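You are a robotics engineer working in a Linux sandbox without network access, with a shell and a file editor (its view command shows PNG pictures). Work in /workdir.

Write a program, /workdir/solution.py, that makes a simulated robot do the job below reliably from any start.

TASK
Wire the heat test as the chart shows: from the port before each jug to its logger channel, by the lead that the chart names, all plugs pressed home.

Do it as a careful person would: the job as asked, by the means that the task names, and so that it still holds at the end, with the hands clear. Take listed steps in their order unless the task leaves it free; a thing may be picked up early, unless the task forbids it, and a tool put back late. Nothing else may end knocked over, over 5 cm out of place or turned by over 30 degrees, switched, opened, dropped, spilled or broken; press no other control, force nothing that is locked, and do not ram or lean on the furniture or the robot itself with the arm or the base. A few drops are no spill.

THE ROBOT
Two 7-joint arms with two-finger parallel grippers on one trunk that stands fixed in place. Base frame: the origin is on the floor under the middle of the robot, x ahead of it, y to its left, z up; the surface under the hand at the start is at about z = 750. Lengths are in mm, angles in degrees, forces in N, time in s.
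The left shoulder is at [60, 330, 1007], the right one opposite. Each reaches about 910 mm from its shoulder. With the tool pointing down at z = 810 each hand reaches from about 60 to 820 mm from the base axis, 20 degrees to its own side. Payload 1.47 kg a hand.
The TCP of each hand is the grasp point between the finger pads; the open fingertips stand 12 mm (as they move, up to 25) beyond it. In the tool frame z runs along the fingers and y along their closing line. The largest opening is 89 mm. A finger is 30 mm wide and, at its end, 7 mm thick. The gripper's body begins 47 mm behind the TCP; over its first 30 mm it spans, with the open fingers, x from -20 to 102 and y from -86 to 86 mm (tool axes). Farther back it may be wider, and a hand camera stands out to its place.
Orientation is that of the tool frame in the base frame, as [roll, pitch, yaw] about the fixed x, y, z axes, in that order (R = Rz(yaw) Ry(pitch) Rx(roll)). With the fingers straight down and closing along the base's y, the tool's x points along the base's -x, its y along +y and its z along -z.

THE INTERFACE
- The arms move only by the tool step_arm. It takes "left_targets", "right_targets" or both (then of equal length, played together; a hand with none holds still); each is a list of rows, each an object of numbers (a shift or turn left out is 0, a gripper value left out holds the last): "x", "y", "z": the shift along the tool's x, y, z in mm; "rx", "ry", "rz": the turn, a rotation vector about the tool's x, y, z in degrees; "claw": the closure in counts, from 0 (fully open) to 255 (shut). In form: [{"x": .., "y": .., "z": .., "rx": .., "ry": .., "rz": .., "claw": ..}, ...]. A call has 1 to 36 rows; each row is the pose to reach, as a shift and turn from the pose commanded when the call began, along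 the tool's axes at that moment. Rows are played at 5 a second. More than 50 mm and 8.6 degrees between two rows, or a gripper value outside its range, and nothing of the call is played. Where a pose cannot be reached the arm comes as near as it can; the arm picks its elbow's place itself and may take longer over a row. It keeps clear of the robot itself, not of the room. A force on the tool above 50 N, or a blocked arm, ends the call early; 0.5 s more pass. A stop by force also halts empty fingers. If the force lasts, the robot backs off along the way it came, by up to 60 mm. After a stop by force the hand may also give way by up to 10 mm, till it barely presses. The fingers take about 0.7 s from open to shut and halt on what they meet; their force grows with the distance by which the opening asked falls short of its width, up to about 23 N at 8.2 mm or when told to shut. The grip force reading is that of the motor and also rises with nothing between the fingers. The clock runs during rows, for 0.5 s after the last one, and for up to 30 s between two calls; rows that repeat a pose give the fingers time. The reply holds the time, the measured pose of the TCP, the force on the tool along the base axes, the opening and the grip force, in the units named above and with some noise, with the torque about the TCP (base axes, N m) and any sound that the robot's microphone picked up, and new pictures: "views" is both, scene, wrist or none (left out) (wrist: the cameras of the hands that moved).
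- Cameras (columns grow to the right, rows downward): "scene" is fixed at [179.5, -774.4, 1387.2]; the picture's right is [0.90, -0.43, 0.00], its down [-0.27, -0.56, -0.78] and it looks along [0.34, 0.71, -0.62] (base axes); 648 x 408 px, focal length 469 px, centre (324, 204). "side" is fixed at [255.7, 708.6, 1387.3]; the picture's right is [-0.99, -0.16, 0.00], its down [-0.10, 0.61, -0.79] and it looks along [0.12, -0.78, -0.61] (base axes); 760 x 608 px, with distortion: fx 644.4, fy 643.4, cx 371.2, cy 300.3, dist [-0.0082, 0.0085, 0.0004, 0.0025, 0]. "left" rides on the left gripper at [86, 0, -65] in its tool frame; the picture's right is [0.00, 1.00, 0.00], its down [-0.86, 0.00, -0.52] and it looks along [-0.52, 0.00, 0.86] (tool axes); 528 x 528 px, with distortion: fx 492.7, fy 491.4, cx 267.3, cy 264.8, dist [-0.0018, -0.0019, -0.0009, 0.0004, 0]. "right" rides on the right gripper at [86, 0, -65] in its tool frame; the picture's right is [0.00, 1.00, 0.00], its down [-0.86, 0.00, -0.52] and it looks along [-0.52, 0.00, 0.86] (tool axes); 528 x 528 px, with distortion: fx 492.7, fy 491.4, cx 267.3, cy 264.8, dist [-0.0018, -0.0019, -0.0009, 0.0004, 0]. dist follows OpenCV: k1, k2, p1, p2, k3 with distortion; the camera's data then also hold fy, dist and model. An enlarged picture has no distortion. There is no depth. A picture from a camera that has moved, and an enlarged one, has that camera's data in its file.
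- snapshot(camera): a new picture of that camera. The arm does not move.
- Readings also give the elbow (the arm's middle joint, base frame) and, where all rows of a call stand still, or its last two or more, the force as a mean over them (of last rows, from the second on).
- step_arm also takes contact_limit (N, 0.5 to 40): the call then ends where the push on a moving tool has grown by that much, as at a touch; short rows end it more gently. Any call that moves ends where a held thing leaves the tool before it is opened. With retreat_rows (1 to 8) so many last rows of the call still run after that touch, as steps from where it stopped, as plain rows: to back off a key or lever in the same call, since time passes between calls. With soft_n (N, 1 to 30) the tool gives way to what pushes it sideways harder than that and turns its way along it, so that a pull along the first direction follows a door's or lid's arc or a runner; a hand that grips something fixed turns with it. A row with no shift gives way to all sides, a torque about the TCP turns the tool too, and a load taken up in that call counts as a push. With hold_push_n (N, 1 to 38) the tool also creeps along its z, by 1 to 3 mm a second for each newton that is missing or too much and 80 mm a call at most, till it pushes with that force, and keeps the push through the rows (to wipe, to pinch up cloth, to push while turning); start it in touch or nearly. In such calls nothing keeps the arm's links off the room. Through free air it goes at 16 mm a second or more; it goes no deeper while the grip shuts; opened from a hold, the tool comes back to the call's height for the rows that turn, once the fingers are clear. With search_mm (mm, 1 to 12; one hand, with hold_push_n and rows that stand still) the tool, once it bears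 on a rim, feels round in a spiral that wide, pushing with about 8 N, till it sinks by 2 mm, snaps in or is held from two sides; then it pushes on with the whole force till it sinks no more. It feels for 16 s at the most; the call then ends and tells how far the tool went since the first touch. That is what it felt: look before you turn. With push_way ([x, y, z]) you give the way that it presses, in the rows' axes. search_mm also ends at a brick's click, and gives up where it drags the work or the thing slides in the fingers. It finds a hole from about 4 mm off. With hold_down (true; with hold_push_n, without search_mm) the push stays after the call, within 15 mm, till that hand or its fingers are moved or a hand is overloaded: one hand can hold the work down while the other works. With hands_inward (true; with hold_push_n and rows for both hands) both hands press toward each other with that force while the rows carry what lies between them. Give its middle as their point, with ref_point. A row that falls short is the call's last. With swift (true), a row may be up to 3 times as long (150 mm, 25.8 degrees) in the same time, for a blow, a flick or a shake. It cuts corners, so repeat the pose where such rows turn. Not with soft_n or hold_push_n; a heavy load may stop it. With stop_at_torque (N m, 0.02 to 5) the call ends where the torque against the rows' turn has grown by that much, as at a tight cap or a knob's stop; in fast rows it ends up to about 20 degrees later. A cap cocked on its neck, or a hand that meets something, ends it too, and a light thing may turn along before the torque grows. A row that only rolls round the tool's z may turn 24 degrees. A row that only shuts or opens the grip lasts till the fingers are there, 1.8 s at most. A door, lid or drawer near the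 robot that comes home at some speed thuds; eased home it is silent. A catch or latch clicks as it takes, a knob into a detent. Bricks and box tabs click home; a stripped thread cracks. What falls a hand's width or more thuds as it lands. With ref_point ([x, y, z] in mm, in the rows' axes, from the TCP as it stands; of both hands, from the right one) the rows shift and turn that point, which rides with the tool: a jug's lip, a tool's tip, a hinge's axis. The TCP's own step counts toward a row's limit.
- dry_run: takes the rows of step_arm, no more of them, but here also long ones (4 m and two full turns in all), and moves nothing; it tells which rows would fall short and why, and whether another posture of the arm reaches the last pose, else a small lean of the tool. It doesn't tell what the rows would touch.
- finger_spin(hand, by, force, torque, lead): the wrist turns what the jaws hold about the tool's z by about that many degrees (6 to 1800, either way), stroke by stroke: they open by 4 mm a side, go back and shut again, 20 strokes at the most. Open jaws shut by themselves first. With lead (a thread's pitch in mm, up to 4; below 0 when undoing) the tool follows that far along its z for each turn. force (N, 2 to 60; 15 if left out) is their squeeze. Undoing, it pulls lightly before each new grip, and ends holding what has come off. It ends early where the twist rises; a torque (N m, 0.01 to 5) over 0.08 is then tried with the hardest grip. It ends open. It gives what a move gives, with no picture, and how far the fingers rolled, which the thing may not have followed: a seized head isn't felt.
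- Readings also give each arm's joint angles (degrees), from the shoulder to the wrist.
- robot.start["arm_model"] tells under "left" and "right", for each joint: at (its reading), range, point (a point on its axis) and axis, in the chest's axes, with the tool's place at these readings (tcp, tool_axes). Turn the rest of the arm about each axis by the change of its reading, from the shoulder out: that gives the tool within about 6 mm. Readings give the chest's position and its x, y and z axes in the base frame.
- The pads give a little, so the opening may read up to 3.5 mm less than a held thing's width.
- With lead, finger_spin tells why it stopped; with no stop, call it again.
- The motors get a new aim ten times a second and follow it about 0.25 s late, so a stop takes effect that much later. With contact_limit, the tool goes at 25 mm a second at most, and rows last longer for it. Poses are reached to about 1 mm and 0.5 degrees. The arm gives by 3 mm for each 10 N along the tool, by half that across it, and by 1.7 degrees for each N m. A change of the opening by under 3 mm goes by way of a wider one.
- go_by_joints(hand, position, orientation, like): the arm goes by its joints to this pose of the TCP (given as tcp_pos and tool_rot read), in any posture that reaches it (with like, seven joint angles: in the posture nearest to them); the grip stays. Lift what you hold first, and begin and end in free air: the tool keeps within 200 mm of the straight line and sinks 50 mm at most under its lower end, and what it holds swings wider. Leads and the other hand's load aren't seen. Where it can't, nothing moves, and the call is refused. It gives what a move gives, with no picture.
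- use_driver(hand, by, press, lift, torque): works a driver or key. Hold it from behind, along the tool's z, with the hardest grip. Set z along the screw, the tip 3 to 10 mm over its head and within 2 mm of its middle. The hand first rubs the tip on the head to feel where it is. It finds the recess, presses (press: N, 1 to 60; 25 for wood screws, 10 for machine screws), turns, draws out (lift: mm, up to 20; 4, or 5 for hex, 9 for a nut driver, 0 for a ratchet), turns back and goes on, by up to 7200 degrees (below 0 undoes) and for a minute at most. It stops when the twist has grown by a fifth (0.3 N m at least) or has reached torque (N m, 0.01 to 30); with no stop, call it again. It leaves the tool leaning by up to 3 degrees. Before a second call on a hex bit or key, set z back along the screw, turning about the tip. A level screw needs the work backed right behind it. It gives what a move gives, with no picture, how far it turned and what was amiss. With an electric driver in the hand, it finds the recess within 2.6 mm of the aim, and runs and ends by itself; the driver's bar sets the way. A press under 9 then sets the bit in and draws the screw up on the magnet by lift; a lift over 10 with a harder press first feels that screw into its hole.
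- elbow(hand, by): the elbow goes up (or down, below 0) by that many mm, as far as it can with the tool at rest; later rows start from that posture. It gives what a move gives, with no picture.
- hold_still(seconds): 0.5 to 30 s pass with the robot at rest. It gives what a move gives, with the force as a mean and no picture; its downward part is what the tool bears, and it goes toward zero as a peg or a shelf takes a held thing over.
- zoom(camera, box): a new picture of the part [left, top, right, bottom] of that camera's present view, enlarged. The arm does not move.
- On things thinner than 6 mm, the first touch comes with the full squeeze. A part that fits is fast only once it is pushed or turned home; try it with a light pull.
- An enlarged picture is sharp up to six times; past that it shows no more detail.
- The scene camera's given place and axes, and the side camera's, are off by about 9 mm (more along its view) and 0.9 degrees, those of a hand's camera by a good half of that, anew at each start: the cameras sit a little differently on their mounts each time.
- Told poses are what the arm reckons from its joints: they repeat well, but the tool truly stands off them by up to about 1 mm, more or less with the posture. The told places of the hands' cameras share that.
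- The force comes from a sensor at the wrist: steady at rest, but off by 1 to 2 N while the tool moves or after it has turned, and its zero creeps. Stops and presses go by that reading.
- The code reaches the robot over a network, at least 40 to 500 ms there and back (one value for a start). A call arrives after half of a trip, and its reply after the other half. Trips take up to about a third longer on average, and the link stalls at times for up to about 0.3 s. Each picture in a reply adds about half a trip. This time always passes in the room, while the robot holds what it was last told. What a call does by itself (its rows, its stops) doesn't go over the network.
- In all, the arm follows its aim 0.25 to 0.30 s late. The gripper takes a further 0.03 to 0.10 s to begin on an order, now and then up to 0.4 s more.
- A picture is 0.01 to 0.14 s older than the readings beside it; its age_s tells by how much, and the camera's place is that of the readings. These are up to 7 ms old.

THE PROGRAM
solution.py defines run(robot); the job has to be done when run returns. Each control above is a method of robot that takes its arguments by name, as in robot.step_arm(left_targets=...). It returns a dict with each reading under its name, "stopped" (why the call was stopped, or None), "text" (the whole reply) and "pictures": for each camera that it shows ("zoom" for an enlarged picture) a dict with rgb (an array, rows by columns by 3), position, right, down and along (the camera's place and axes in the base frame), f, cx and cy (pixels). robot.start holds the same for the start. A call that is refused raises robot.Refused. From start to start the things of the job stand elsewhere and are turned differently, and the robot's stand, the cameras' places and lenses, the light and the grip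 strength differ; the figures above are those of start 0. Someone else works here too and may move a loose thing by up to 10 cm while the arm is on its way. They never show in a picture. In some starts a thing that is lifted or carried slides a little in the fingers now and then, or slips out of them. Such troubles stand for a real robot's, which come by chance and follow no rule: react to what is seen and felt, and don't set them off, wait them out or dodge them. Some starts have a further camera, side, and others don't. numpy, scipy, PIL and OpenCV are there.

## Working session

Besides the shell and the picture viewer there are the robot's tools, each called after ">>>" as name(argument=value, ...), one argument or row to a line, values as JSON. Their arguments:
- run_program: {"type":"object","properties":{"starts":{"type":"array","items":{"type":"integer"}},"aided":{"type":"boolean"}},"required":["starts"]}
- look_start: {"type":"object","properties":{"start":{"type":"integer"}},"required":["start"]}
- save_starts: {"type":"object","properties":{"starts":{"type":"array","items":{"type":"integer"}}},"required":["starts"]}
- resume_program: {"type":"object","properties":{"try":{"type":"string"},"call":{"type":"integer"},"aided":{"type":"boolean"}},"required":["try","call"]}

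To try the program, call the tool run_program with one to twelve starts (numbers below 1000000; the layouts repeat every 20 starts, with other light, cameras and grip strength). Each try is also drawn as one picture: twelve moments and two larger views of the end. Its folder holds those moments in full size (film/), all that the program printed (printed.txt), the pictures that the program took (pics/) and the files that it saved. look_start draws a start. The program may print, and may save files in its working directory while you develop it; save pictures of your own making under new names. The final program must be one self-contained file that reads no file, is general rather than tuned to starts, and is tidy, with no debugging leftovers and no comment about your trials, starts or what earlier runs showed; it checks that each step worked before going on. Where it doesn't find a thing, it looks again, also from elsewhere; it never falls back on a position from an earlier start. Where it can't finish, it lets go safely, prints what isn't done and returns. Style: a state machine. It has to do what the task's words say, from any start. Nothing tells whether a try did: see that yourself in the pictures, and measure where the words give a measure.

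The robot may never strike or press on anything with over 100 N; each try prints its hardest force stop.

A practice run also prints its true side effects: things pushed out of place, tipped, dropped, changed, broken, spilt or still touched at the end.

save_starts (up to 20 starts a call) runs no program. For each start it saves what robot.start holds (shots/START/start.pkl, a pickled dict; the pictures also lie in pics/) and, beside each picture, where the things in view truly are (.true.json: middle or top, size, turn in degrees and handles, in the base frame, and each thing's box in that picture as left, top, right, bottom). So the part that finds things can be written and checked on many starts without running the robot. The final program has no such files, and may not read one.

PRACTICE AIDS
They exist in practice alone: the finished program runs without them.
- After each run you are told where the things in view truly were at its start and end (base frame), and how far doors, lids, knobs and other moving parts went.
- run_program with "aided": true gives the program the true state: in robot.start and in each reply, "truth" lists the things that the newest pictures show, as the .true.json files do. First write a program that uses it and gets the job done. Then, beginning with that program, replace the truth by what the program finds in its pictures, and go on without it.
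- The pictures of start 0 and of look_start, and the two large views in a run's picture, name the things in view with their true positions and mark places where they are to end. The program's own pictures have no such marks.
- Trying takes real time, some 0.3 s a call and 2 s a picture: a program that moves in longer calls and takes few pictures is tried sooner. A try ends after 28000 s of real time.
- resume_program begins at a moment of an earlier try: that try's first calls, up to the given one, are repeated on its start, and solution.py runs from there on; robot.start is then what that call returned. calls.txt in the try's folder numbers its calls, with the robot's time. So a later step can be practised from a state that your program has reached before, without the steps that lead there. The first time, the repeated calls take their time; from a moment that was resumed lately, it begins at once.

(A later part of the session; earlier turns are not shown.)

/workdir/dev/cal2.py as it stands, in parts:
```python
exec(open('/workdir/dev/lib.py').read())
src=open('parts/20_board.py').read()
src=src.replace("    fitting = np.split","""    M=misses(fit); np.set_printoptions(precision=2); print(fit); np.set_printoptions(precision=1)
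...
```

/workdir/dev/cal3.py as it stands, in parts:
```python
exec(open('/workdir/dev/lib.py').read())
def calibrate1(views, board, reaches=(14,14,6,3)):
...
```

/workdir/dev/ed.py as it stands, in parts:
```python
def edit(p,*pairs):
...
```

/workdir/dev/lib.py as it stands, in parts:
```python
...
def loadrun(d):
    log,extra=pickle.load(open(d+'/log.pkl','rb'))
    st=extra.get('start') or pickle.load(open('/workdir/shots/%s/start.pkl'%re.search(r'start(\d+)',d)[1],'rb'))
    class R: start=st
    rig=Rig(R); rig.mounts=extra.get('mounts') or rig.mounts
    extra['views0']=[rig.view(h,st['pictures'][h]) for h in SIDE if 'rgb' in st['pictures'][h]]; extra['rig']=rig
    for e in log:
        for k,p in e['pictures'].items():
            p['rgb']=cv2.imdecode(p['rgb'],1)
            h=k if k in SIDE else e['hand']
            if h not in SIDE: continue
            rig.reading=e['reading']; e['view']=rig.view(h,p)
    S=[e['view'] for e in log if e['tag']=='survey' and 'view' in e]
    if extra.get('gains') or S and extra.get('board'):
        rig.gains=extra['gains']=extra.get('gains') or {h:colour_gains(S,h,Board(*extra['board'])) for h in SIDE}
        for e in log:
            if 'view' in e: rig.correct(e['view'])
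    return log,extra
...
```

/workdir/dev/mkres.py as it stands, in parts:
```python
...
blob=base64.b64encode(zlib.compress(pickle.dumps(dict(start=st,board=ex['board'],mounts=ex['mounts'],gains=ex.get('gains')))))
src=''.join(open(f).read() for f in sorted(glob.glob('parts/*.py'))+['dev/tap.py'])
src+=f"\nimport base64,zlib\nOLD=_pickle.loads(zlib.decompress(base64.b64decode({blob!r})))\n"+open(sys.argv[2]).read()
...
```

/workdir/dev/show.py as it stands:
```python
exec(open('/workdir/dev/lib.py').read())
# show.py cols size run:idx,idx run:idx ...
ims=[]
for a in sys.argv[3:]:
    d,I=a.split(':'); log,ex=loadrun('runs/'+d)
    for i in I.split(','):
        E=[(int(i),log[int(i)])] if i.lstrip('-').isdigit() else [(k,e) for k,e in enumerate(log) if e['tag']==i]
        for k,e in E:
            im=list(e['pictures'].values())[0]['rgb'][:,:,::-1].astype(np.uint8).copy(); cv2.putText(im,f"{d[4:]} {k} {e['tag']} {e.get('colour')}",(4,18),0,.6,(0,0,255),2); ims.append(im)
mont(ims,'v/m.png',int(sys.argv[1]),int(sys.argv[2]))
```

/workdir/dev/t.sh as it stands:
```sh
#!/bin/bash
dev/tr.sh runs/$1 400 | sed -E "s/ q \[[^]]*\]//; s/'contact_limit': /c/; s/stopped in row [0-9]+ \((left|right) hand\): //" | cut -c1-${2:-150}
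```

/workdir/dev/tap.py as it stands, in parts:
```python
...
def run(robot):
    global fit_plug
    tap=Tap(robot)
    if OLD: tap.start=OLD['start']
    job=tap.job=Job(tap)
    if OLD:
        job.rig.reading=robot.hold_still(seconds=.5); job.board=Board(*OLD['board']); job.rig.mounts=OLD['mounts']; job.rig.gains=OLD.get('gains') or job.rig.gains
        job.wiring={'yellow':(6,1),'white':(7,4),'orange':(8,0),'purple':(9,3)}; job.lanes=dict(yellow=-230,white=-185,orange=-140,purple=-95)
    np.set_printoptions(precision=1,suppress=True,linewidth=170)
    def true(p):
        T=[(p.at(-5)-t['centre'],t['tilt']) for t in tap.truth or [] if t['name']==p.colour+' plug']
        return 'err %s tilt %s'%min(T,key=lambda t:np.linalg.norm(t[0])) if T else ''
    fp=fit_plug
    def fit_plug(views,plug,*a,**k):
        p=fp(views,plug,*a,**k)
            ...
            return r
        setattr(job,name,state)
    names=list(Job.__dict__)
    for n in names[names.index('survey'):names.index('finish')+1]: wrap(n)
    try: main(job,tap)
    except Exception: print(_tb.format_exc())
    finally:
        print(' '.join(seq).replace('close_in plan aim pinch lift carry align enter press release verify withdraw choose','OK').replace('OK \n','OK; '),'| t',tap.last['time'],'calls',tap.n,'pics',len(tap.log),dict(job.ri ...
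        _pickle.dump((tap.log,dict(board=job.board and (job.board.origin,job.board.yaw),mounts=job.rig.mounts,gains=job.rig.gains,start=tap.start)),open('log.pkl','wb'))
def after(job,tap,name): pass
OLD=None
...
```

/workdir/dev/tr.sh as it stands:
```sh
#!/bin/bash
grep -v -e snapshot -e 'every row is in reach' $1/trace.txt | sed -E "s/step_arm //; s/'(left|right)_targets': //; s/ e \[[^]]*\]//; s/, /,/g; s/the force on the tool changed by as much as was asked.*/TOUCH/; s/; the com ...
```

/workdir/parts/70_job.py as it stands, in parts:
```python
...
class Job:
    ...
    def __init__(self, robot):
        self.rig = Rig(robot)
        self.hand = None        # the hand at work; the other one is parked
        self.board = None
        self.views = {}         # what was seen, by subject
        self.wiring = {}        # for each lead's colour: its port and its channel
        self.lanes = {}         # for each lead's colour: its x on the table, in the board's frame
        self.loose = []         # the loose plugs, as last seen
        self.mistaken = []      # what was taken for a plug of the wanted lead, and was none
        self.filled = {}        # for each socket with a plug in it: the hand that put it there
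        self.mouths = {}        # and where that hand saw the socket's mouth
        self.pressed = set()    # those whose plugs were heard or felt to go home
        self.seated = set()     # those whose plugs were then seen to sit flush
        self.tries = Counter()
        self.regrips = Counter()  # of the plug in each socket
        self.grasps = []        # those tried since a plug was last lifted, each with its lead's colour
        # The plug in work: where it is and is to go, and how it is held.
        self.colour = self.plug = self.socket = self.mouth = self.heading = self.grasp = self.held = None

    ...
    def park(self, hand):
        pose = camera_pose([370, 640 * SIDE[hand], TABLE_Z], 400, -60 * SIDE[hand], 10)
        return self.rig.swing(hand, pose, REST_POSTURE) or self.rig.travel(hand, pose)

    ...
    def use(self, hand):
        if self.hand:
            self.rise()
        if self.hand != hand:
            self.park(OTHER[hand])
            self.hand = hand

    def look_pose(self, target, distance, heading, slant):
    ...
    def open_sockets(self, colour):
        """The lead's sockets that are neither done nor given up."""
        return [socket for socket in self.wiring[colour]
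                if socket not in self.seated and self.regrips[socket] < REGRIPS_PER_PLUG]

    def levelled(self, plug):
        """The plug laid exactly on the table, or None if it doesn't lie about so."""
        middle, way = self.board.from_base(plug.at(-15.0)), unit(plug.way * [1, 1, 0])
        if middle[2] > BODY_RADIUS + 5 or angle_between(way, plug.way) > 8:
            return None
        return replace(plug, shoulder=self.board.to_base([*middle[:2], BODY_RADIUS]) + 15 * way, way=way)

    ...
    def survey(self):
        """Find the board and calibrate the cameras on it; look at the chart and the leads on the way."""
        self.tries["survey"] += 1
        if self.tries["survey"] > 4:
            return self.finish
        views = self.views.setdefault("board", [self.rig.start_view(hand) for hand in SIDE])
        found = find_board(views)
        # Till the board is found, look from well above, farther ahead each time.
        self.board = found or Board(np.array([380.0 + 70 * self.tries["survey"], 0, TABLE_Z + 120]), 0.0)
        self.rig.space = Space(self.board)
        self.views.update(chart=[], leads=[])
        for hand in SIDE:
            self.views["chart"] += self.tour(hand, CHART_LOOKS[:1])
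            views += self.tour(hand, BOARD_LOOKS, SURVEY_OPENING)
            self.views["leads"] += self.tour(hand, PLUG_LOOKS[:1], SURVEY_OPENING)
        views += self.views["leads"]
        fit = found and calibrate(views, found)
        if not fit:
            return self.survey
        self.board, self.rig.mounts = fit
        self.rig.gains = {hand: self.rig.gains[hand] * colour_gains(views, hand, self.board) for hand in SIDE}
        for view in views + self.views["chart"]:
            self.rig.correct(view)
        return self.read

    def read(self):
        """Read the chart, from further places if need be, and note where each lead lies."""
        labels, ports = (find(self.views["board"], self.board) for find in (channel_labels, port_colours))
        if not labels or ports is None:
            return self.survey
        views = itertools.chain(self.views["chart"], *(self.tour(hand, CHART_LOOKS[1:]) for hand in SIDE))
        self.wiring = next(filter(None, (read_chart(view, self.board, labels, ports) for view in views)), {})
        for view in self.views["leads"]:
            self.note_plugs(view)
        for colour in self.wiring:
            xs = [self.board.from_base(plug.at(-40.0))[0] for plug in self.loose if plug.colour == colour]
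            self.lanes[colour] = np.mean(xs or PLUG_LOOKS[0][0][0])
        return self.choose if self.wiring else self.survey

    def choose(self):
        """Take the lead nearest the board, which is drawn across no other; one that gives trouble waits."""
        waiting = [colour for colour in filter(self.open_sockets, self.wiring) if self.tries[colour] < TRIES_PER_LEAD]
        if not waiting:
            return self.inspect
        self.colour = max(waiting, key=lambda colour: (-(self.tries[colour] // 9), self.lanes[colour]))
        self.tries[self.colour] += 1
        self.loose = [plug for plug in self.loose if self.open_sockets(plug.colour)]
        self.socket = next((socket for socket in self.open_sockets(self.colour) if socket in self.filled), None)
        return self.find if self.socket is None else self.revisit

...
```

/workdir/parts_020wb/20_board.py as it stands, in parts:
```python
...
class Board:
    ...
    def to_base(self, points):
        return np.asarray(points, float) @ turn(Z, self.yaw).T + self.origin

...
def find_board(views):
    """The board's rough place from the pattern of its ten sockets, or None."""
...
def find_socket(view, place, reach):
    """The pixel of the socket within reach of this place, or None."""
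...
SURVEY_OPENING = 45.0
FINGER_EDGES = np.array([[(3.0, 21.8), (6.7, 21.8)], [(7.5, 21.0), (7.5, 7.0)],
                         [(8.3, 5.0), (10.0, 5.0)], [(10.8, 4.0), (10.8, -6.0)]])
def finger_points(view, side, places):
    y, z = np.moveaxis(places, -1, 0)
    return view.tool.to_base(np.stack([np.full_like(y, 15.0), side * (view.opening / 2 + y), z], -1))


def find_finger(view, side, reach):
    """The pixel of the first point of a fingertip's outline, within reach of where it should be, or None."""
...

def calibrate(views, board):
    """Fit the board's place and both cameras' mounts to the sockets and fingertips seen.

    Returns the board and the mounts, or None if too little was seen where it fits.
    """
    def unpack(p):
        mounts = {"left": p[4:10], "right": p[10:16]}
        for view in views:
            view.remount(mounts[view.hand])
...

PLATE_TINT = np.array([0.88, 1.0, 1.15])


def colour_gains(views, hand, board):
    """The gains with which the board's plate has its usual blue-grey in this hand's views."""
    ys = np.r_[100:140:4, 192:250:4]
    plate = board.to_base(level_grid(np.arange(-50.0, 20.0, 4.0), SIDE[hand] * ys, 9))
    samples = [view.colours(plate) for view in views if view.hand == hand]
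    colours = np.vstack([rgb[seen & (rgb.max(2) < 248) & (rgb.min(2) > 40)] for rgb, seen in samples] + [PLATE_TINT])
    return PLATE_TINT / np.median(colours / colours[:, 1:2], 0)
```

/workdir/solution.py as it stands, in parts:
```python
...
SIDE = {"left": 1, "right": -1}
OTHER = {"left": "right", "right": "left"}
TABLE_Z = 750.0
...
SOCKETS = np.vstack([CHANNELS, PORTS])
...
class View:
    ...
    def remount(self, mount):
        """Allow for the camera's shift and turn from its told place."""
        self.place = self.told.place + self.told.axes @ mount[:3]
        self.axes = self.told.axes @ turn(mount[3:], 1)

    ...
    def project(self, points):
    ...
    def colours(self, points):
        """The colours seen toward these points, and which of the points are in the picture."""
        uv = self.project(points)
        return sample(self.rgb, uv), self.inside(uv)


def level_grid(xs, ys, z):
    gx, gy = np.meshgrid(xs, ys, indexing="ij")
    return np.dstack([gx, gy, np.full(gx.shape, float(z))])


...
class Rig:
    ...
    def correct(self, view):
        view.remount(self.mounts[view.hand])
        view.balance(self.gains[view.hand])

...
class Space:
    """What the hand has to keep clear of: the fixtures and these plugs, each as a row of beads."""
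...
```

```bash
cd /workdir; rm -rf parts_023; cp -r parts parts_023; cat > /tmp/e.py <<'E'
exec(open('dev/ed.py').read())
edit('parts/20_board.py',
(('def calibrate(','PLATE_TINT = '),'''def fit_camera(views):
    """The board's place and the camera's mount, from the sockets and fingertips in one hand's views, or None."""
    def unpack(p):
        for view in views:
            view.remount(p[4:])
        return Board(p[:3], p[3]), p[4:]

    def misses(p):
        places = unpack(p)[0].to_base(SOCKETS)
        sightings = [(view, places[k], uv) for view, k, uv in sockets] + fingers
        return np.reshape([(view.project(place) - uv) / view.focal * np.linalg.norm(place - view.place)
                           for view, place, uv in sightings], (-1, 2))

    board = find_board(views)
    if board is None:
        return None
    start = fit = np.r_[board.origin, board.yaw, np.zeros(6)]
    spread = np.array([50, 50, 1, 10, 4, 4, 6, 0.5, 0.5, 0.5])
    for reach in (14, 14, 6, 3):
        places = unpack(fit)[0].to_base(SOCKETS)
        sockets = [(view, k, uv) for view in views for k, place in enumerate(places)
                   if (uv := find_socket(view, place, reach)) is not None]
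        fingers = [(view, finger_points(view, side, FINGER_EDGES[0, 0]), uv) for view in views for side in (1, -1)
                   if abs(view.opening - SURVEY_OPENING) < 3 and (uv := find_finger(view, side, reach)) is not None]
        fit = least_squares(lambda p: np.r_[misses(p).ravel(), 0.6 * (p - start) / spread],
                            fit, loss="soft_l1", f_scale=0.7).x
    fitting = np.linalg.norm(misses(fit), axis=1) < 2
    return unpack(fit) if fitting[:len(sockets)].sum() >= 12 and fitting[len(sockets):].sum() >= 4 else None


'''),
(('def colour_gains','    colours = np.vstack'),'''def colour_gains(views, board):
    """The gains with which the board's plate has its usual blue-grey in one hand's views."""
    ys = SIDE[views[0].hand] * np.r_[100:140:4, 192:250:4]
    samples = [view.colours(board.to_base(level_grid(np.arange(-50.0, 20.0, 4.0), ys, 9))) for view in views]
'''))
edit('parts/70_job.py',
('''        self.board = None
''','''        self.boards = {}        # the board's place as each arm reckons it
        self.board = None       # that of the hand at work
'''),
('''            self.park(OTHER[hand])
            self.hand = hand
''','''            self.park(OTHER[hand])
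        self.hand, self.board = hand, self.boards[hand]
'''),
('''        """Find the board and calibrate the cameras on it; look at the chart and the leads on the way."""''',
'''        """Find the board roughly, then look at it, the chart and the leads with each hand."""'''),
(('        self.board = found or Board','        self.views.update(chart'),'''        rough = found or Board(np.array([380.0 + 70 * self.tries["survey"], 0, TABLE_Z + 120]), 0.0)
        self.boards, self.rig.space = dict.fromkeys(SIDE, rough), Space(rough)
'''),
(('        fit = found and calibrate','    def read(self)'),'''        return self.calibrate if found else self.survey

    def calibrate(self):
        """For each hand, fit the board's exact place and the camera's mount and colour cast."""
        for hand in SIDE:
            views = [view for view in self.views["board"] if view.hand == hand]
            if fit := fit_camera(views):
                self.boards[hand], self.rig.mounts[hand] = fit
                self.rig.gains[hand] *= colour_gains(views, self.boards[hand])
            for view in views + self.views["chart"]:
                self.rig.correct(view)
            if not fit:
                return self.survey
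        self.use(self.hand)
        return self.read

'''),
('''    def levelled(self, plug):''','''    def sags_clear(self, colour):
        """Whether the lead, once it is strung, hangs with its middle over no socket that is still to be filled."""
        empty = [socket for other in self.wiring if other != colour for socket in self.open_sockets(other)]
        return bool((abs(SOCKETS[empty, 1] - SOCKETS[list(self.wiring[colour]), 1].mean()) > 12).all())

    def levelled(self, plug):'''),
('''        """Take the lead nearest the board, which is drawn across no other; one that gives trouble waits."""''',
'''        """Take the lead nearest the board; one that gives trouble or would sag onto an empty socket waits."""'''),
('''        self.colour = max(waiting, key=lambda colour: (-(self.tries[colour] // 9), self.lanes[colour]))''',
'''        self.colour = max(waiting, key=lambda lead: (-(self.tries[lead] // 9), self.sags_clear(lead), self.lanes[lead]))'''))
edit('dev/tap.py',("job.board=Board(*OLD['board']);","job.board=Board(*OLD['board']); job.boards={h:Board(*OLD.get('boards',{}).get(h,OLD['board'])) for h in SIDE}; job.rig.space=Space(job.board);"),
("mounts=job.rig.mounts,gains","boards={h:(b.origin,b.yaw) for h,b in job.boards.items()},mounts=job.rig.mounts,gains"))
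edit('dev/lib.py',("colour_gains(S,h,Board","colour_gains([v for v in S if v.hand==h],Board"))
E
python3 /tmp/e.py && cat parts/*.py dev/tap.py > solution.py && python3 -c "import solution" && awk 'length>120' parts/*.py
```

```text
(no output)
```

>>> run_program(
  starts=[48,45,31,41,56,52],
  aided=true,
)

```text
start 48: the program ran to its end; ended at 759 s after 408 calls; force stops 0; side effects: none; picture: runs/025_start48/film.png
truly, at the start (base frame, mm): yellow lead middle [249.0, 58.0, 753.0]; yellow plug middle [236.0, 342.0, 757.0], turned 4.0 degrees; yellow plug middle [262.0, -227.0, 758.0], turned -10.0 degrees; white lead middle [258.0, -46.0, 754.0]; white plug middle [271.0, 238.0, 757.0], turned -2.0 degrees; white plug middle [240.0, -330.0, 757.0], turned 176.0 degrees; orange lead middle [323.0, 53.0, 753.0]; orange plug middle [307.0, 338.0, 757.0], turned 3.0 degrees; orange plug middle [334.0, -231.0, 757.0], turned -178.0 degrees; purple lead middle [374.0, -37.0, 753.0]; purple plug middle [357.0, 247.0, 757.0], turned 3.0 degrees; purple plug middle [386.0, -322.0, 757.0], turned -178.0 degrees
truly, at the end (base frame, mm): yellow lead middle [432.0, 78.0, 817.0]; yellow plug middle [439.0, 255.0, 793.0], turned -24.0 degrees; yellow plug middle [467.0, 25.0, 809.0], turned -172.0 degrees; white lead middle [407.0, 18.0, 804.0]; white plug middle [439.0, 145.0, 793.0], turned -22.0 degrees; white plug middle [467.0, -65.0, 810.0], turned -174.0 degrees; orange lead middle [435.0, -37.0, 813.0]; orange plug middle [467.0, 55.0, 809.0], turned -23.0 degrees; orange plug middle [439.0, -185.0, 793.0], turned 155.0 degrees; purple lead middle [463.0, -146.0, 820.0]; purple plug middle [467.0, -35.0, 809.0],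 turned -17.0 degrees; purple plug middle [439.0, -295.0, 793.0], turned -156.0 degrees; brass guide bush middle [540.0, 660.0, 763.0], turned -90.0 degrees; grey spacer middle [520.0, 790.0, 772.0], turned -90.0 degrees; brass guide bush middle [600.0, 660.0, 763.0], turned -90.0 degrees; grey spacer middle [595.0, 790.0, 772.0], turned -90.0 degrees
survey calibrate read choose 
purple OK; purple OK; white OK; white OK; orange close_in plan aim pinch lift lay_down choose 
orange OK; orange OK; yellow OK; yellow OK inspect finish | t 759.0 calls 408 pics 63 {'rip': 3, 'snap': 8} -0.1/1.19 -0.4/1.22 -0.5/0.90 0.5/0.96 -0.2/1.23 -0.2/1.03 0.4/1.25 -0.0/0.93

start 45: the program ran to its end; ended at 2215 s after 1186 calls; force stops 0; side effects: none; picture: runs/025_start45/film.png
truly, at the start (base frame, mm): yellow lead middle [322.0, 109.0, 753.0]; yellow plug middle [381.0, 387.0, 757.0], turned -11.0 degrees; yellow plug middle [259.0, -169.0, 757.0], turned 172.0 degrees; white lead middle [285.0, -11.0, 753.0]; white plug middle [271.0, 272.0, 757.0], turned 3.0 degrees; white plug middle [291.0, -293.0, 757.0], turned 175.0 degrees; orange lead middle [336.0, 7.0, 753.0]; orange plug middle [324.0, 289.0, 757.0], turned 5.0 degrees; orange plug middle [331.0, -278.0, 757.0], turned 180.0 degrees; purple lead middle [384.0, -15.0, 753.0]; purple plug middle [375.0, 270.0, 757.0], turned 2.0 degrees; purple plug middle [388.0, -300.0, 757.0], turned -179.0 degrees
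truly, at the end (base frame, mm): yellow lead middle [410.0, 101.0, 803.0]; yellow plug middle [439.0, 255.0, 793.0], turned -34.0 degrees; yellow plug middle [467.0, 25.0, 809.0], turned -138.0 degrees; white lead middle [412.0, 30.0, 809.0]; white plug middle [439.0, 145.0, 793.0], turned -26.0 degrees; white plug middle [467.0, -65.0, 809.0], turned -175.0 degrees; orange lead middle [427.0, -22.0, 820.0]; orange plug middle [467.0, 55.0, 809.0], turned 12.0 degrees; orange plug middle [439.0, -185.0, 793.0], turned 150.0 degrees; purple lead middle [409.0, -149.0, 778.0]; purple plug middle [357.0, 115.0, 758.0], turned 176.0 degrees; purple plug middle [439.0, -295.0, 793.0], turned 58.0 degrees; brass guide bush middle [540.0, 660.0, 763.0], turned -90.0 degrees; grey spacer middle [520.0, 790.0, 772.0], turned -90.0 degrees; brass guide bush middle [600.0, 660.0, 763.0], turned -90.0 degrees; grey spacer middle [595.0, 790.0, 772.0], turned -90.0 degrees
Not done: the purple lead is not home in channel 4.
survey calibrate read choose 
purple close_in plan aim pinch lift carry align enter align enter align enter back_off lay_down choose 
purple close_in plan aim pinch lift carry align enter align enter align enter back_off lay_down choose 
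purple close_in plan aim pinch lift carry align enter align enter align enter back_off lay_down choose 
purple close_in plan aim pinch lift carry align enter press release verify regrip release verify regrip press release verify regrip release verify regrip press release verify regrip release verify regrip press release verify regrip press release verify withdraw choose 
purple close_in plan aim pinch lift lay_down choose 
purple close_in plan aim pinch lift lay_down choose 
purple close_in plan aim pinch lift lay_down choose 
purple close_in plan aim pinch lift lay_down choose 
purple close_in plan aim pinch lift lay_down choose 
white OK; yellow OK; yellow OK; white OK; orange OK; orange close_in plan aim pinch lift carry align enter align enter press release verify withdraw choose 
purple close_in plan aim pinch lift lay_down choose 
purple close_in plan aim pinch lift carry back_off lay_down choose 
purple close_in plan aim pinch lift carry back_off lay_down choose 
purple close_in plan aim pinch lift carry back_off lay_down choose 
purple close_in plan aim pinch lift carry back_off lay_down choose 
purple close_in plan aim pinch drag back_off choose 
purple close_in plan choose 
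purple close_in choose 
purple close_in choose 
purple close_in plan aim pinch lift carry align back_off lay_down choose 
purple close_in plan aim pinch lift lay_down choose 
purple close_in plan aim pinch back_off choose 
purple close_in plan aim choose 
purple close_in plan aim pinch back_off choose 
purple close_in plan aim pinch lift lay_down choose 
purple close_in plan aim pinch back_off choose inspect finish | t 2214.6 calls 1186 pics 170 {'rip': 4, 'snap': 7} 2.8/1.00 6.3/0.91 3.3/0.91 3.4/0.95 2.5/0.99 3.6/0.97 3.1/0.98 -0.0/0.87 0.2/1.01 0.4/0.98 0.1/1.08 0.3/1.01 -0.5/1.17 -0.8/0.98

start 31: the program ran to its end; ended at 887 s after 464 calls; force stops 0; side effects: none; picture: runs/025_start31/film.png
truly, at the start (base frame, mm): yellow lead middle [430.0, 53.0, 753.0]; yellow plug middle [440.0, 337.0, 757.0], turned 179.0 degrees; yellow plug middle [427.0, -232.0, 757.0], turned 7.0 degrees; white lead middle [413.0, -54.0, 753.0]; white plug middle [427.0, 228.0, 757.0], turned 0.0 degrees; white plug middle [387.0, -336.0, 757.0], turned 175.0 degrees; orange lead middle [468.0, -37.0, 753.0]; orange plug middle [470.0, 248.0, 757.0], turned 0.0 degrees; orange plug middle [461.0, -322.0, 757.0], turned 179.0 degrees; purple lead middle [524.0, -9.0, 753.0]; purple plug middle [527.0, 276.0, 757.0], turned -1.0 degrees; purple plug middle [516.0, -294.0, 757.0], turned 178.0 degrees
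truly, at the end (base frame, mm): yellow lead middle [572.0, 94.0, 805.0]; yellow plug middle [589.0, 255.0, 793.0], turned 120.0 degrees; yellow plug middle [617.0, 25.0, 809.0], turned 42.0 degrees; white lead middle [590.0, 27.0, 819.0]; white plug middle [589.0, 145.0, 793.0], turned -23.0 degrees; white plug middle [617.0, -65.0, 809.0], turned -89.0 degrees; orange lead middle [634.0, -49.0, 851.0]; orange plug middle [617.0, 55.0, 809.0], turned -5.0 degrees; orange plug middle [589.0, -185.0, 793.0], turned 161.0 degrees; purple lead middle [656.0, -154.0, 815.0]; purple plug middle [617.0, -35.0, 809.0], turned -42.0 degrees; purple plug middle [589.0, -295.0, 793.0], turned 151.0 degrees; brass guide bush middle [690.0, 660.0, 763.0], turned -90.0 degrees; grey spacer middle [670.0, 790.0, 772.0], turned -90.0 degrees
survey calibrate read choose 
purple OK; purple close_in plan aim pinch lift lay_down choose 
purple close_in plan aim pinch lift lay_down choose 
purple OK; white OK; yellow OK; yellow close_in choose 
yellow close_in plan aim pinch drag back_off choose 
yellow OK; white OK; orange OK; orange OK inspect finish | t 886.6 calls 464 pics 73 {'rip': 3, 'snap': 8} -0.9/1.09 -0.1/1.22 -0.5/0.77 -0.3/1.23 -0.3/1.18 0.6/0.91 -0.8/1.16 -0.5/1.22

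start 41: the program ran to its end; ended at 920 s after 478 calls; force stops 0; side effects: none; picture: runs/025_start41/film.png
truly, at the start (base frame, mm): yellow lead middle [405.0, 148.0, 753.0]; yellow plug middle [407.0, 432.0, 757.0], turned 178.0 degrees; yellow plug middle [416.0, -135.0, 758.0], turned -5.0 degrees; white lead middle [438.0, -5.0, 754.0]; white plug middle [515.0, 263.0, 757.0], turned 157.0 degrees; white plug middle [429.0, -286.0, 757.0], turned 1.0 degrees; orange lead middle [489.0, 116.0, 753.0]; orange plug middle [497.0, 401.0, 757.0], turned -2.0 degrees; orange plug middle [476.0, -169.0, 757.0], turned 177.0 degrees; purple lead middle [523.0, -10.0, 753.0]; purple plug middle [533.0, 274.0, 757.0], turned 177.0 degrees; purple plug middle [513.0, -295.0, 757.0], turned -2.0 degrees
truly, at the end (base frame, mm): yellow lead middle [588.0, 160.0, 841.0]; yellow plug middle [589.0, 305.0, 793.0], turned -150.0 degrees; yellow plug middle [617.0, 75.0, 809.0], turned -62.0 degrees; white lead middle [565.0, 51.0, 805.0]; white plug middle [589.0, 195.0, 793.0], turned -60.0 degrees; white plug middle [617.0, -15.0, 809.0], turned -148.0 degrees; orange lead middle [571.0, 18.0, 808.0]; orange plug middle [617.0, 105.0, 809.0], turned -24.0 degrees; orange plug middle [589.0, -135.0, 793.0], turned 157.0 degrees; purple lead middle [656.0, -103.0, 814.0]; purple plug middle [617.0, 15.0, 809.0], turned -43.0 degrees; purple plug middle [589.0, -245.0, 793.0], turned 167.0 degrees
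survey calibrate read survey calibrate read choose 
purple OK; purple close_in plan aim pinch lift lay_down choose 
purple close_in plan aim pinch lift lay_down choose 
purple close_in plan aim pinch lift carry align enter align enter press release verify withdraw choose 
white OK; white OK; orange OK; orange OK; yellow OK; yellow OK inspect finish | t 920.0 calls 478 pics 78 {'rip': 4, 'snap': 8} 0.2/1.07 0.4/1.12 0.3/0.88 -0.9/0.89 -0.4/1.13 -0.7/0.86 0.7/1.17 -0.2/1.14

start 56: the program ran to its end; ended at 792 s after 433 calls; force stops 0; side effects: none; picture: runs/025_start56/film.png
truly, at the start (base frame, mm): yellow lead middle [405.0, -52.0, 753.0]; yellow plug middle [404.0, 233.0, 757.0], turned 0.0 degrees; yellow plug middle [401.0, -337.0, 757.0], turned 179.0 degrees; white lead middle [426.0, 77.0, 753.0]; white plug middle [427.0, 362.0, 757.0], turned 0.0 degrees; white plug middle [420.0, -208.0, 757.0], turned 179.0 degrees; orange lead middle [479.0, -23.0, 753.0]; orange plug middle [482.0, 262.0, 757.0], turned -1.0 degrees; orange plug middle [471.0, -308.0, 757.0], turned 178.0 degrees; purple lead middle [525.0, -16.0, 753.0]; purple plug middle [525.0, 269.0, 757.0], turned 0.0 degrees; purple plug middle [521.0, -301.0, 757.0], turned 179.0 degrees
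truly, at the end (base frame, mm): yellow lead middle [587.0, 114.0, 821.0]; yellow plug middle [589.0, 255.0, 793.0], turned -26.0 degrees; yellow plug middle [617.0, 25.0, 809.0], turned -176.0 degrees; white lead middle [585.0, 16.0, 816.0]; white plug middle [589.0, 145.0, 793.0], turned -24.0 degrees; white plug middle [617.0, -65.0, 809.0], turned -175.0 degrees; orange lead middle [633.0, -48.0, 853.0]; orange plug middle [617.0, 55.0, 809.0], turned 3.0 degrees; orange plug middle [589.0, -185.0, 793.0], turned 149.0 degrees; purple lead middle [657.0, -154.0, 814.0]; purple plug middle [617.0, -35.0, 809.0], turned -43.0 degrees; purple plug middle [589.0, -295.0, 793.0], turned 149.0 degrees; grey spacer middle [670.0, 790.0, 772.0], turned -90.0 degrees
survey calibrate read choose 
purple OK; purple close_in plan aim pinch lift lay_down choose 
purple close_in plan aim pinch lift lay_down choose 
purple OK; white OK; white OK; orange OK; orange OK; yellow OK; yellow OK inspect finish | t 792.3 calls 433 pics 66 {'rip': 3, 'snap': 8} -0.8/1.02 -0.0/1.14 0.5/0.67 0.3/0.90 0.2/1.11 0.6/1.05 0.1/1.13 0.7/1.09

start 52: the program ran to its end; ended at 785 s after 412 calls; force stops 1, the hardest at 50 N; side effects: none; picture: runs/025_start52/film.png
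truly, at the start (base frame, mm): yellow lead middle [323.0, 199.0, 753.0]; yellow plug middle [314.0, 483.0, 757.0], turned -179.0 degrees; yellow plug middle [326.0, -85.0, 758.0], turned -15.0 degrees; white lead middle [332.0, 55.0, 753.0]; white plug middle [333.0, 338.0, 757.0], turned 0.0 degrees; white plug middle [325.0, -229.0, 757.0], turned 177.0 degrees; orange lead middle [405.0, 172.0, 754.0]; orange plug middle [435.0, 456.0, 757.0], turned -8.0 degrees; orange plug middle [371.0, -110.0, 757.0], turned 174.0 degrees; purple lead middle [398.0, 112.0, 753.0]; purple plug middle [378.0, 396.0, 757.0], turned 3.0 degrees; purple plug middle [418.0, -171.0, 757.0], turned -177.0 degrees
truly, at the end (base frame, mm): yellow lead middle [479.0, 209.0, 813.0]; yellow plug middle [489.0, 355.0, 793.0], turned -6.0 degrees; yellow plug middle [517.0, 125.0, 810.0], turned -177.0 degrees; white lead middle [466.0, 97.0, 805.0]; white plug middle [489.0, 245.0, 793.0], turned -23.0 degrees; white plug middle [517.0, 35.0, 809.0], turned -158.0 degrees; orange lead middle [472.0, 64.0, 808.0]; orange plug middle [517.0, 155.0, 809.0], turned -5.0 degrees; orange plug middle [489.0, -85.0, 793.0], turned 150.0 degrees; purple lead middle [558.0, -46.0, 817.0]; purple plug middle [517.0, 65.0, 809.0], turned -3.0 degrees; purple plug middle [489.0, -195.0, 793.0], turned 152.0 degrees; brass guide bush middle [590.0, 760.0, 763.0], turned -90.0 degrees; brass guide bush middle [650.0, 760.0, 763.0], turned -90.0 degrees; grey spacer middle [570.0, 890.0, 772.0], turned -90.0 degrees
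survey calibrate read choose 
purple close_in plan aim pinch drag back_off choose 
purple close_in plan aim pinch lift carry align enter align enter press release verify withdraw choose 
purple OK; white OK; white OK; orange OK; orange OK; yellow OK; yellow OK inspect finish | t 784.5 calls 412 pics 65 {'rip': 4, 'snap': 8} -0.4/1.11 -0.6/1.19 -0.5/0.70 -0.5/0.91 -0.2/1.22 -0.7/0.95 -0.1/1.19 0.6/1.14
```

```bash
cd /workdir; dev/t.sh 025_start45 170 | sed -n 24,100p; python3 dev/show.py 4 480 025_start45:10,11,12,13,14,15,16,17
```

```text
     fit yellow [-83.3 412.5   8.1] head 77 tilt 91.2 s 1.06 moved [-8.8  5.5  0.6] err [1.7 0.1 1. ] tilt 90
     fit yellow [-84.4 412.8   8.1] head 80 tilt 91.8 s 1.08 moved [ 1.  12.   0.6] err [0.8 0.3 1. ] tilt 90
     fit white [-195.2  297.5    7.2] head 92 tilt 88.1 s 1.21 moved [ 0.8  0.5 -0.3] err [0.8 0.3 0.4] tilt 90
     fit white [-193.9  267.8    8. ] head -91 tilt 90.8 s 0.95 moved [0.1 0.8 0.5] err [  1.9 -19.5   1. ] tilt 90
     fit white [-266.5  315.     7.5] head 83 tilt 89.3 s 0.74 moved [3.5 2.  0. ] err [-71.2  17.9   0.6] tilt 90
     fit white [-270.1  325.4    7.9] head 91 tilt 90.7 s 0.73 moved [-0.   0.4  0.4] err [-74.1  28.3   0.9] tilt 90
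     fit orange [-141.6  314.     6.8] head 95 tilt 87.4 s 1.11 moved [ 0.4 -1.  -0.7] err [ 1.6 -0.3  0. ] tilt 90
     fit orange [-141.8  313.5    6.7] head 94 tilt 89.0 s 1.09 moved [ 0.3 10.5 -0.8] err [ 1.5 -0.8 -0.1] tilt 90
     fit orange [-139.3  283.7    8.9] head -89 tilt 93.7 s 0.73 moved [ 0.7 -1.3  1.4] err [  3.4 -20.7   1.7] tilt 90
     fit orange [-141.6  314.     6.5] head 95 tilt 87.2 s 1.11 moved [-12.7  -0.1  -1. ] err [ 1.6 -0.3 -0.2] tilt 90
     fit purple [-90.4 295.2   7.1] head 91 tilt 88.4 s 1.11 moved [-0.3  0.2 -0.4] err [ 1.6 -0.3  0.3] tilt 90
     fit purple [-90.1 292.9   5. ] head 89 tilt 82.3 s 0.99 moved [-2.7 10.2 -2.5] err [ 1.6 -2.5 -1.3] tilt 90
     fit purple [-90.5 295.4   7.7] head 91 tilt 90.3 s 1.11 moved [12.7  3.3  0.2] err [ 1.5 -0.1  0.7] tilt 90
     fit yellow [-207.9 -154.3    7.9] head -98 tilt 92.2 s 1.2 moved [0.6 0.5 0.4] err [-0.4 -0.5  0.8] tilt 90
     fit yellow [-208.3 -153.5    6. ] head -98 tilt 90.1 s 1.19 moved [ -2.3 -10.4  -1.5] err [-0.7  0.3 -0.9] tilt 90
     fit yellow [-208.1 -153.9    7.1] head -98 tilt 90.6 s 1.19 moved [13.3 -6.9 -0.4] err [-0.5 -0.1  0.1] tilt 90
     fit yellow [-203.7 -124.5    8.6] head 81 tilt 93.7 s 0.74 moved [-2.8  1.4  1.1] err [ 2.4 19.3  1.3] tilt 90
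     fit yellow [-208.  -154.     7.5] head -98 tilt 91.6 s 1.19 moved [-12.6  -1.3  -0. ] err [-0.4 -0.3  0.4] tilt 90
     fit white [-176.8 -277.9    6.9] head -96 tilt 87.8 s 1.27 moved [-0.8 -0.9 -0.6] err [-1.7 -0.2  0.1] tilt 90
     fit white [-174.  -248.4    7.5] head 89 tilt 89.5 s 0.9 moved [ 0.1 -1.4  0. ] err [ 0.6 19.3  0.6] tilt 90
     fit white [ -38.1 -184.2    7.8] head -123 tilt 91.8 s 0.76 moved [1.4 0.8 0.3] err [139.5  92.4   0.7] tilt 90
     fit white [-266.7 -262.4    8.7] head -82 tilt 94.7 s 0.79 moved [0.6 0.4 1.2] err [-92.8  15.4   1.4] tilt 90
     fit white [ -24.4 -159.6    7.3] head 74 tilt 89.2 s 0.75 moved [ 0.5  0.3 -0.2] err [149.  108.    0.4] tilt 90
     fit orange [-136.1 -262.9    6.8] head -90 tilt 87.7 s 1.18 moved [-0.1  0.1 -0.7] err [-1.4 -0.3  0.1] tilt 90
     fit orange [-136.1 -261.4    7.2] head -89 tilt 89.9 s 1.01 moved [ -2.7 -10.6  -0.3] err [-1.6  1.2  0.3] tilt 90
     fit orange [-136.1 -262.9    6.9] head -90 tilt 88.3 s 1.18 moved [13.  -4.8 -0.6] err [-1.4 -0.2  0.1] tilt 90
     fit orange [-136.5 -233.4    7.2] head 91 tilt 88.4 s 0.71 moved [ 2.2 -0.2 -0.3] err [-1.7 19.2  0.4] tilt 90
     fit purple [ -79.2 -285.     7.4] head -90 tilt 89.8 s 1.18 moved [-1.3 -0.  -0.1] err [-1.7 -0.5  0.5] tilt 90
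     fit purple [ -79.1 -284.3    5.6] head -89 tilt 87.9 s 1.12 moved [ -1.7 -11.5  -1.9] err [-1.6  0.2 -1.2] tilt 90
     fit purple [ -79.  -285.     6.7] head -89 tilt 87.7 s 1.18 moved [-12.2  -4.9  -0.8] err [-1.5 -0.5 -0. ] tilt 90
     fit purple [ -79.2 -285.1    7.6] head -90 tilt 89.8 s 1.18 moved [11.9  1.   0.1] err [-1.7 -0.6  0.7] tilt 90
== choose None right None 
== find purple right None 
39 go_by_joints right {} t 76.2 [305.9,-260.5,1050.0] [-179.7,-31.2,-90.3] F [0.4,-0.6,-0.5] w 44.7 
41 right {2} t 77.5 [305.8,-260.4,1050.0] [179.9,-31.2,-90.1] F [0.2,-0.4,-0.3] w 88.8 
     fit yellow [-207.8 -154.6    7.6] head -98 tilt 91.6 s 1.2 moved [-1.2  0.2  0.1] err [-0.2 -0.8  0.6] tilt 90
     fit yellow [-204.2 -146.5    6.8] head -87 tilt 90.4 s 0.78 moved [-0.3 -9.5 -0.7] err [ 2.4  7.2 -0.2] tilt 90
     fit yellow [-207.9 -154.2    6.9] head -98 tilt 90.6 s 1.2 moved [ 9.1 -6.2 -0.6] err [-0.4 -0.5 -0.1] tilt 90
     fit yellow [-203.8 -125.     8. ] head 81 tilt 91.9 s 0.75 moved [ 2.2 -0.   0.5] err [ 2.4 18.8  0.9] tilt 90
     fit white [-176.6 -278.5    7.3] head -95 tilt 88.5 s 1.27 moved [-0.   0.3 -0.2] err [-1.5 -0.8  0.5] tilt 90
     fit white [-174.5 -249.     6.8] head 85 tilt 87.1 s 0.93 moved [-0.5  0.  -0.7] err [-0.3 18.7  0.1] tilt 90
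     fit orange [-135.8 -263.3    7.2] head -90 tilt 88.8 s 1.15 moved [ 0.2 -0.4 -0.3] err [-1.2 -0.7  0.3] tilt 90
     fit orange [-135.9 -262.9    7.1] head -89 tilt 91.5 s 1.11 moved [ -2.6 -12.1  -0.4] err [-1.4 -0.3 -0. ] tilt 90
     fit purple [ -78.8 -285.5    7.4] head -89 tilt 89.0 s 1.17 moved [-0.9 -0.5 -0.1] err [-1.3 -1.   0.6] tilt 90
     fit purple [ -78.8 -285.4    7.1] head -88 tilt 87.8 s 1.17 moved [ -1.4 -12.6  -0.4] err [-1.3 -0.9  0.3] tilt 90
     fit purple [ -78.7 -285.4    6.9] head -88 tilt 87.4 s 1.17 moved [-11.9  -5.3  -0.6] err [-1.3 -0.9  0.2] tilt 90
     fit purple [ -78.9 -285.6    7.7] head -89 tilt 90.0 s 1.17 moved [12.2  0.5  0.2] err [-1.4 -1.1  0.7] tilt 90
== close_in purple right 9 
44 right {7} t 82.2 [318.4,-204.9,850.4] [180.0,-44.1,-88.7] F [0.5,-0.3,0.1] w 22.9 
     fit purple [ -78.9 -285.6    6.8] head -89 tilt 90.1 s 1.14 moved [-0.1 -0.  -0.7] err [-1.4 -1.1 -0.2] tilt 90
== plan purple right 9 
48 right {3} t 84.5 [386.1,-272.6,838.3] [179.6,-45.1,-88.3] F [0.1,0.3,0.0] w 22.9 
49 right {2,c5} t 87.0 [385.7,-273.3,800.3] [180.0,-44.7,-88.6] F [-0.1,-0.2,0.2] w 22.9 
== aim purple right 9 
     fit purple [ -80.2 -284.7    7.2] head -89 tilt 90.6 s 1.1 moved [-1.3  0.8 -0.3] err [-2.7 -0.2  0.2] tilt 90
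== pinch purple right 9 
51 right {10,c3} t 90.1 [386.0,-272.8,784.4] [179.9,-45.1,-89.6] F [0.0,0.1,0.5] w 22.9 
52 right {1} t 91.2 [385.6,-272.3,783.9] [179.8,-45.1,-89.4] F [0.0,0.3,0.4] w 15.5 
53 right {6,c3} t 93.2 [385.5,-272.6,778.0] [179.8,-45.2,-89.4] F [0.0,-0.2,0.4] w 15.5 ["TOUCH
54 right {1} t 94.4 [385.3,-272.4,778.0] [-179.5,-45.2,-89.9] F [-0.1,-0.3,-0.1] w 14.7 
== lift purple right 9 
55 right {4,c12.0} t 97.4 [385.1,-257.2,828.4] [-179.5,-45.2,-89.9] F [0.2,-0.1,-0.1] w 14.7 ['heard: rip']
== carry purple right 9 
56 dry_run right {15} right hand would fall short: row 10,11,12,13,14,15 (row 10: the arm would meet the robot's body; short by 15.0 mm and 17.0 degrees; another posture 
57 dry_run right {14} right hand would fall short: row 10,11,12,13,14 (row 10: the arm would meet the robot's body; short by 17.0 mm and 18.0 degrees; another posture of 
59 right {19,c12.0} t 107.4 [420.4,-306.2,873.9] [179.5,44.8,-148.6] F [-0.8,0.6,-0.3] w 14.7 
== align purple right 9 
60 go_by_joints left {} t 110.1 [310.5,-92.7,1035.1] [179.9,23.7,121.8] F [4.1,-2.5,-1.1] w 45.1 
61 left {2} t 111.2 [311.8,-92.5,1035.3] [180.0,23.7,121.8] F [4.2,-2.4,-1.5] w 45.1 
62 zoom left {'box': [176,176,352,352]} 2.99 times; it has an f,cx and cy of its own pic 13
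63 go_by_joints left {} t 114.1 [362.6,652.0,1052.4] [-180.0,-20.7,120.0] F [2.4,-3.8,-1.0] w 45.1 
     fit purple [ -25.6 -271.6   91.1] head -162 tilt 1.4 s 0.75 moved [ 2.7  1.8 -1.2] err [2.2 2.8 1.2] tilt 1
     mouth [0.  0.7 0.8] held [-10.9   0.1  23.5] 43.9
== enter purple right 9 
65 right {4,c6} t 116.1 [415.7,-308.9,858.1] [-180.0,46.0,-148.3] F [0.4,0.5,0.0] w 14.7 
66 right {9,c11} t 118.6 [418.1,-308.8,850.3] [179.7,46.9,-147.9] F [-1.4,-0.4,9.5] w 14.7 
67 right {1} t 119.5 [415.9,-308.1,851.2] [179.5,46.2,-148.1] F [0.3,-0.2,-0.5] w 14.7 
```

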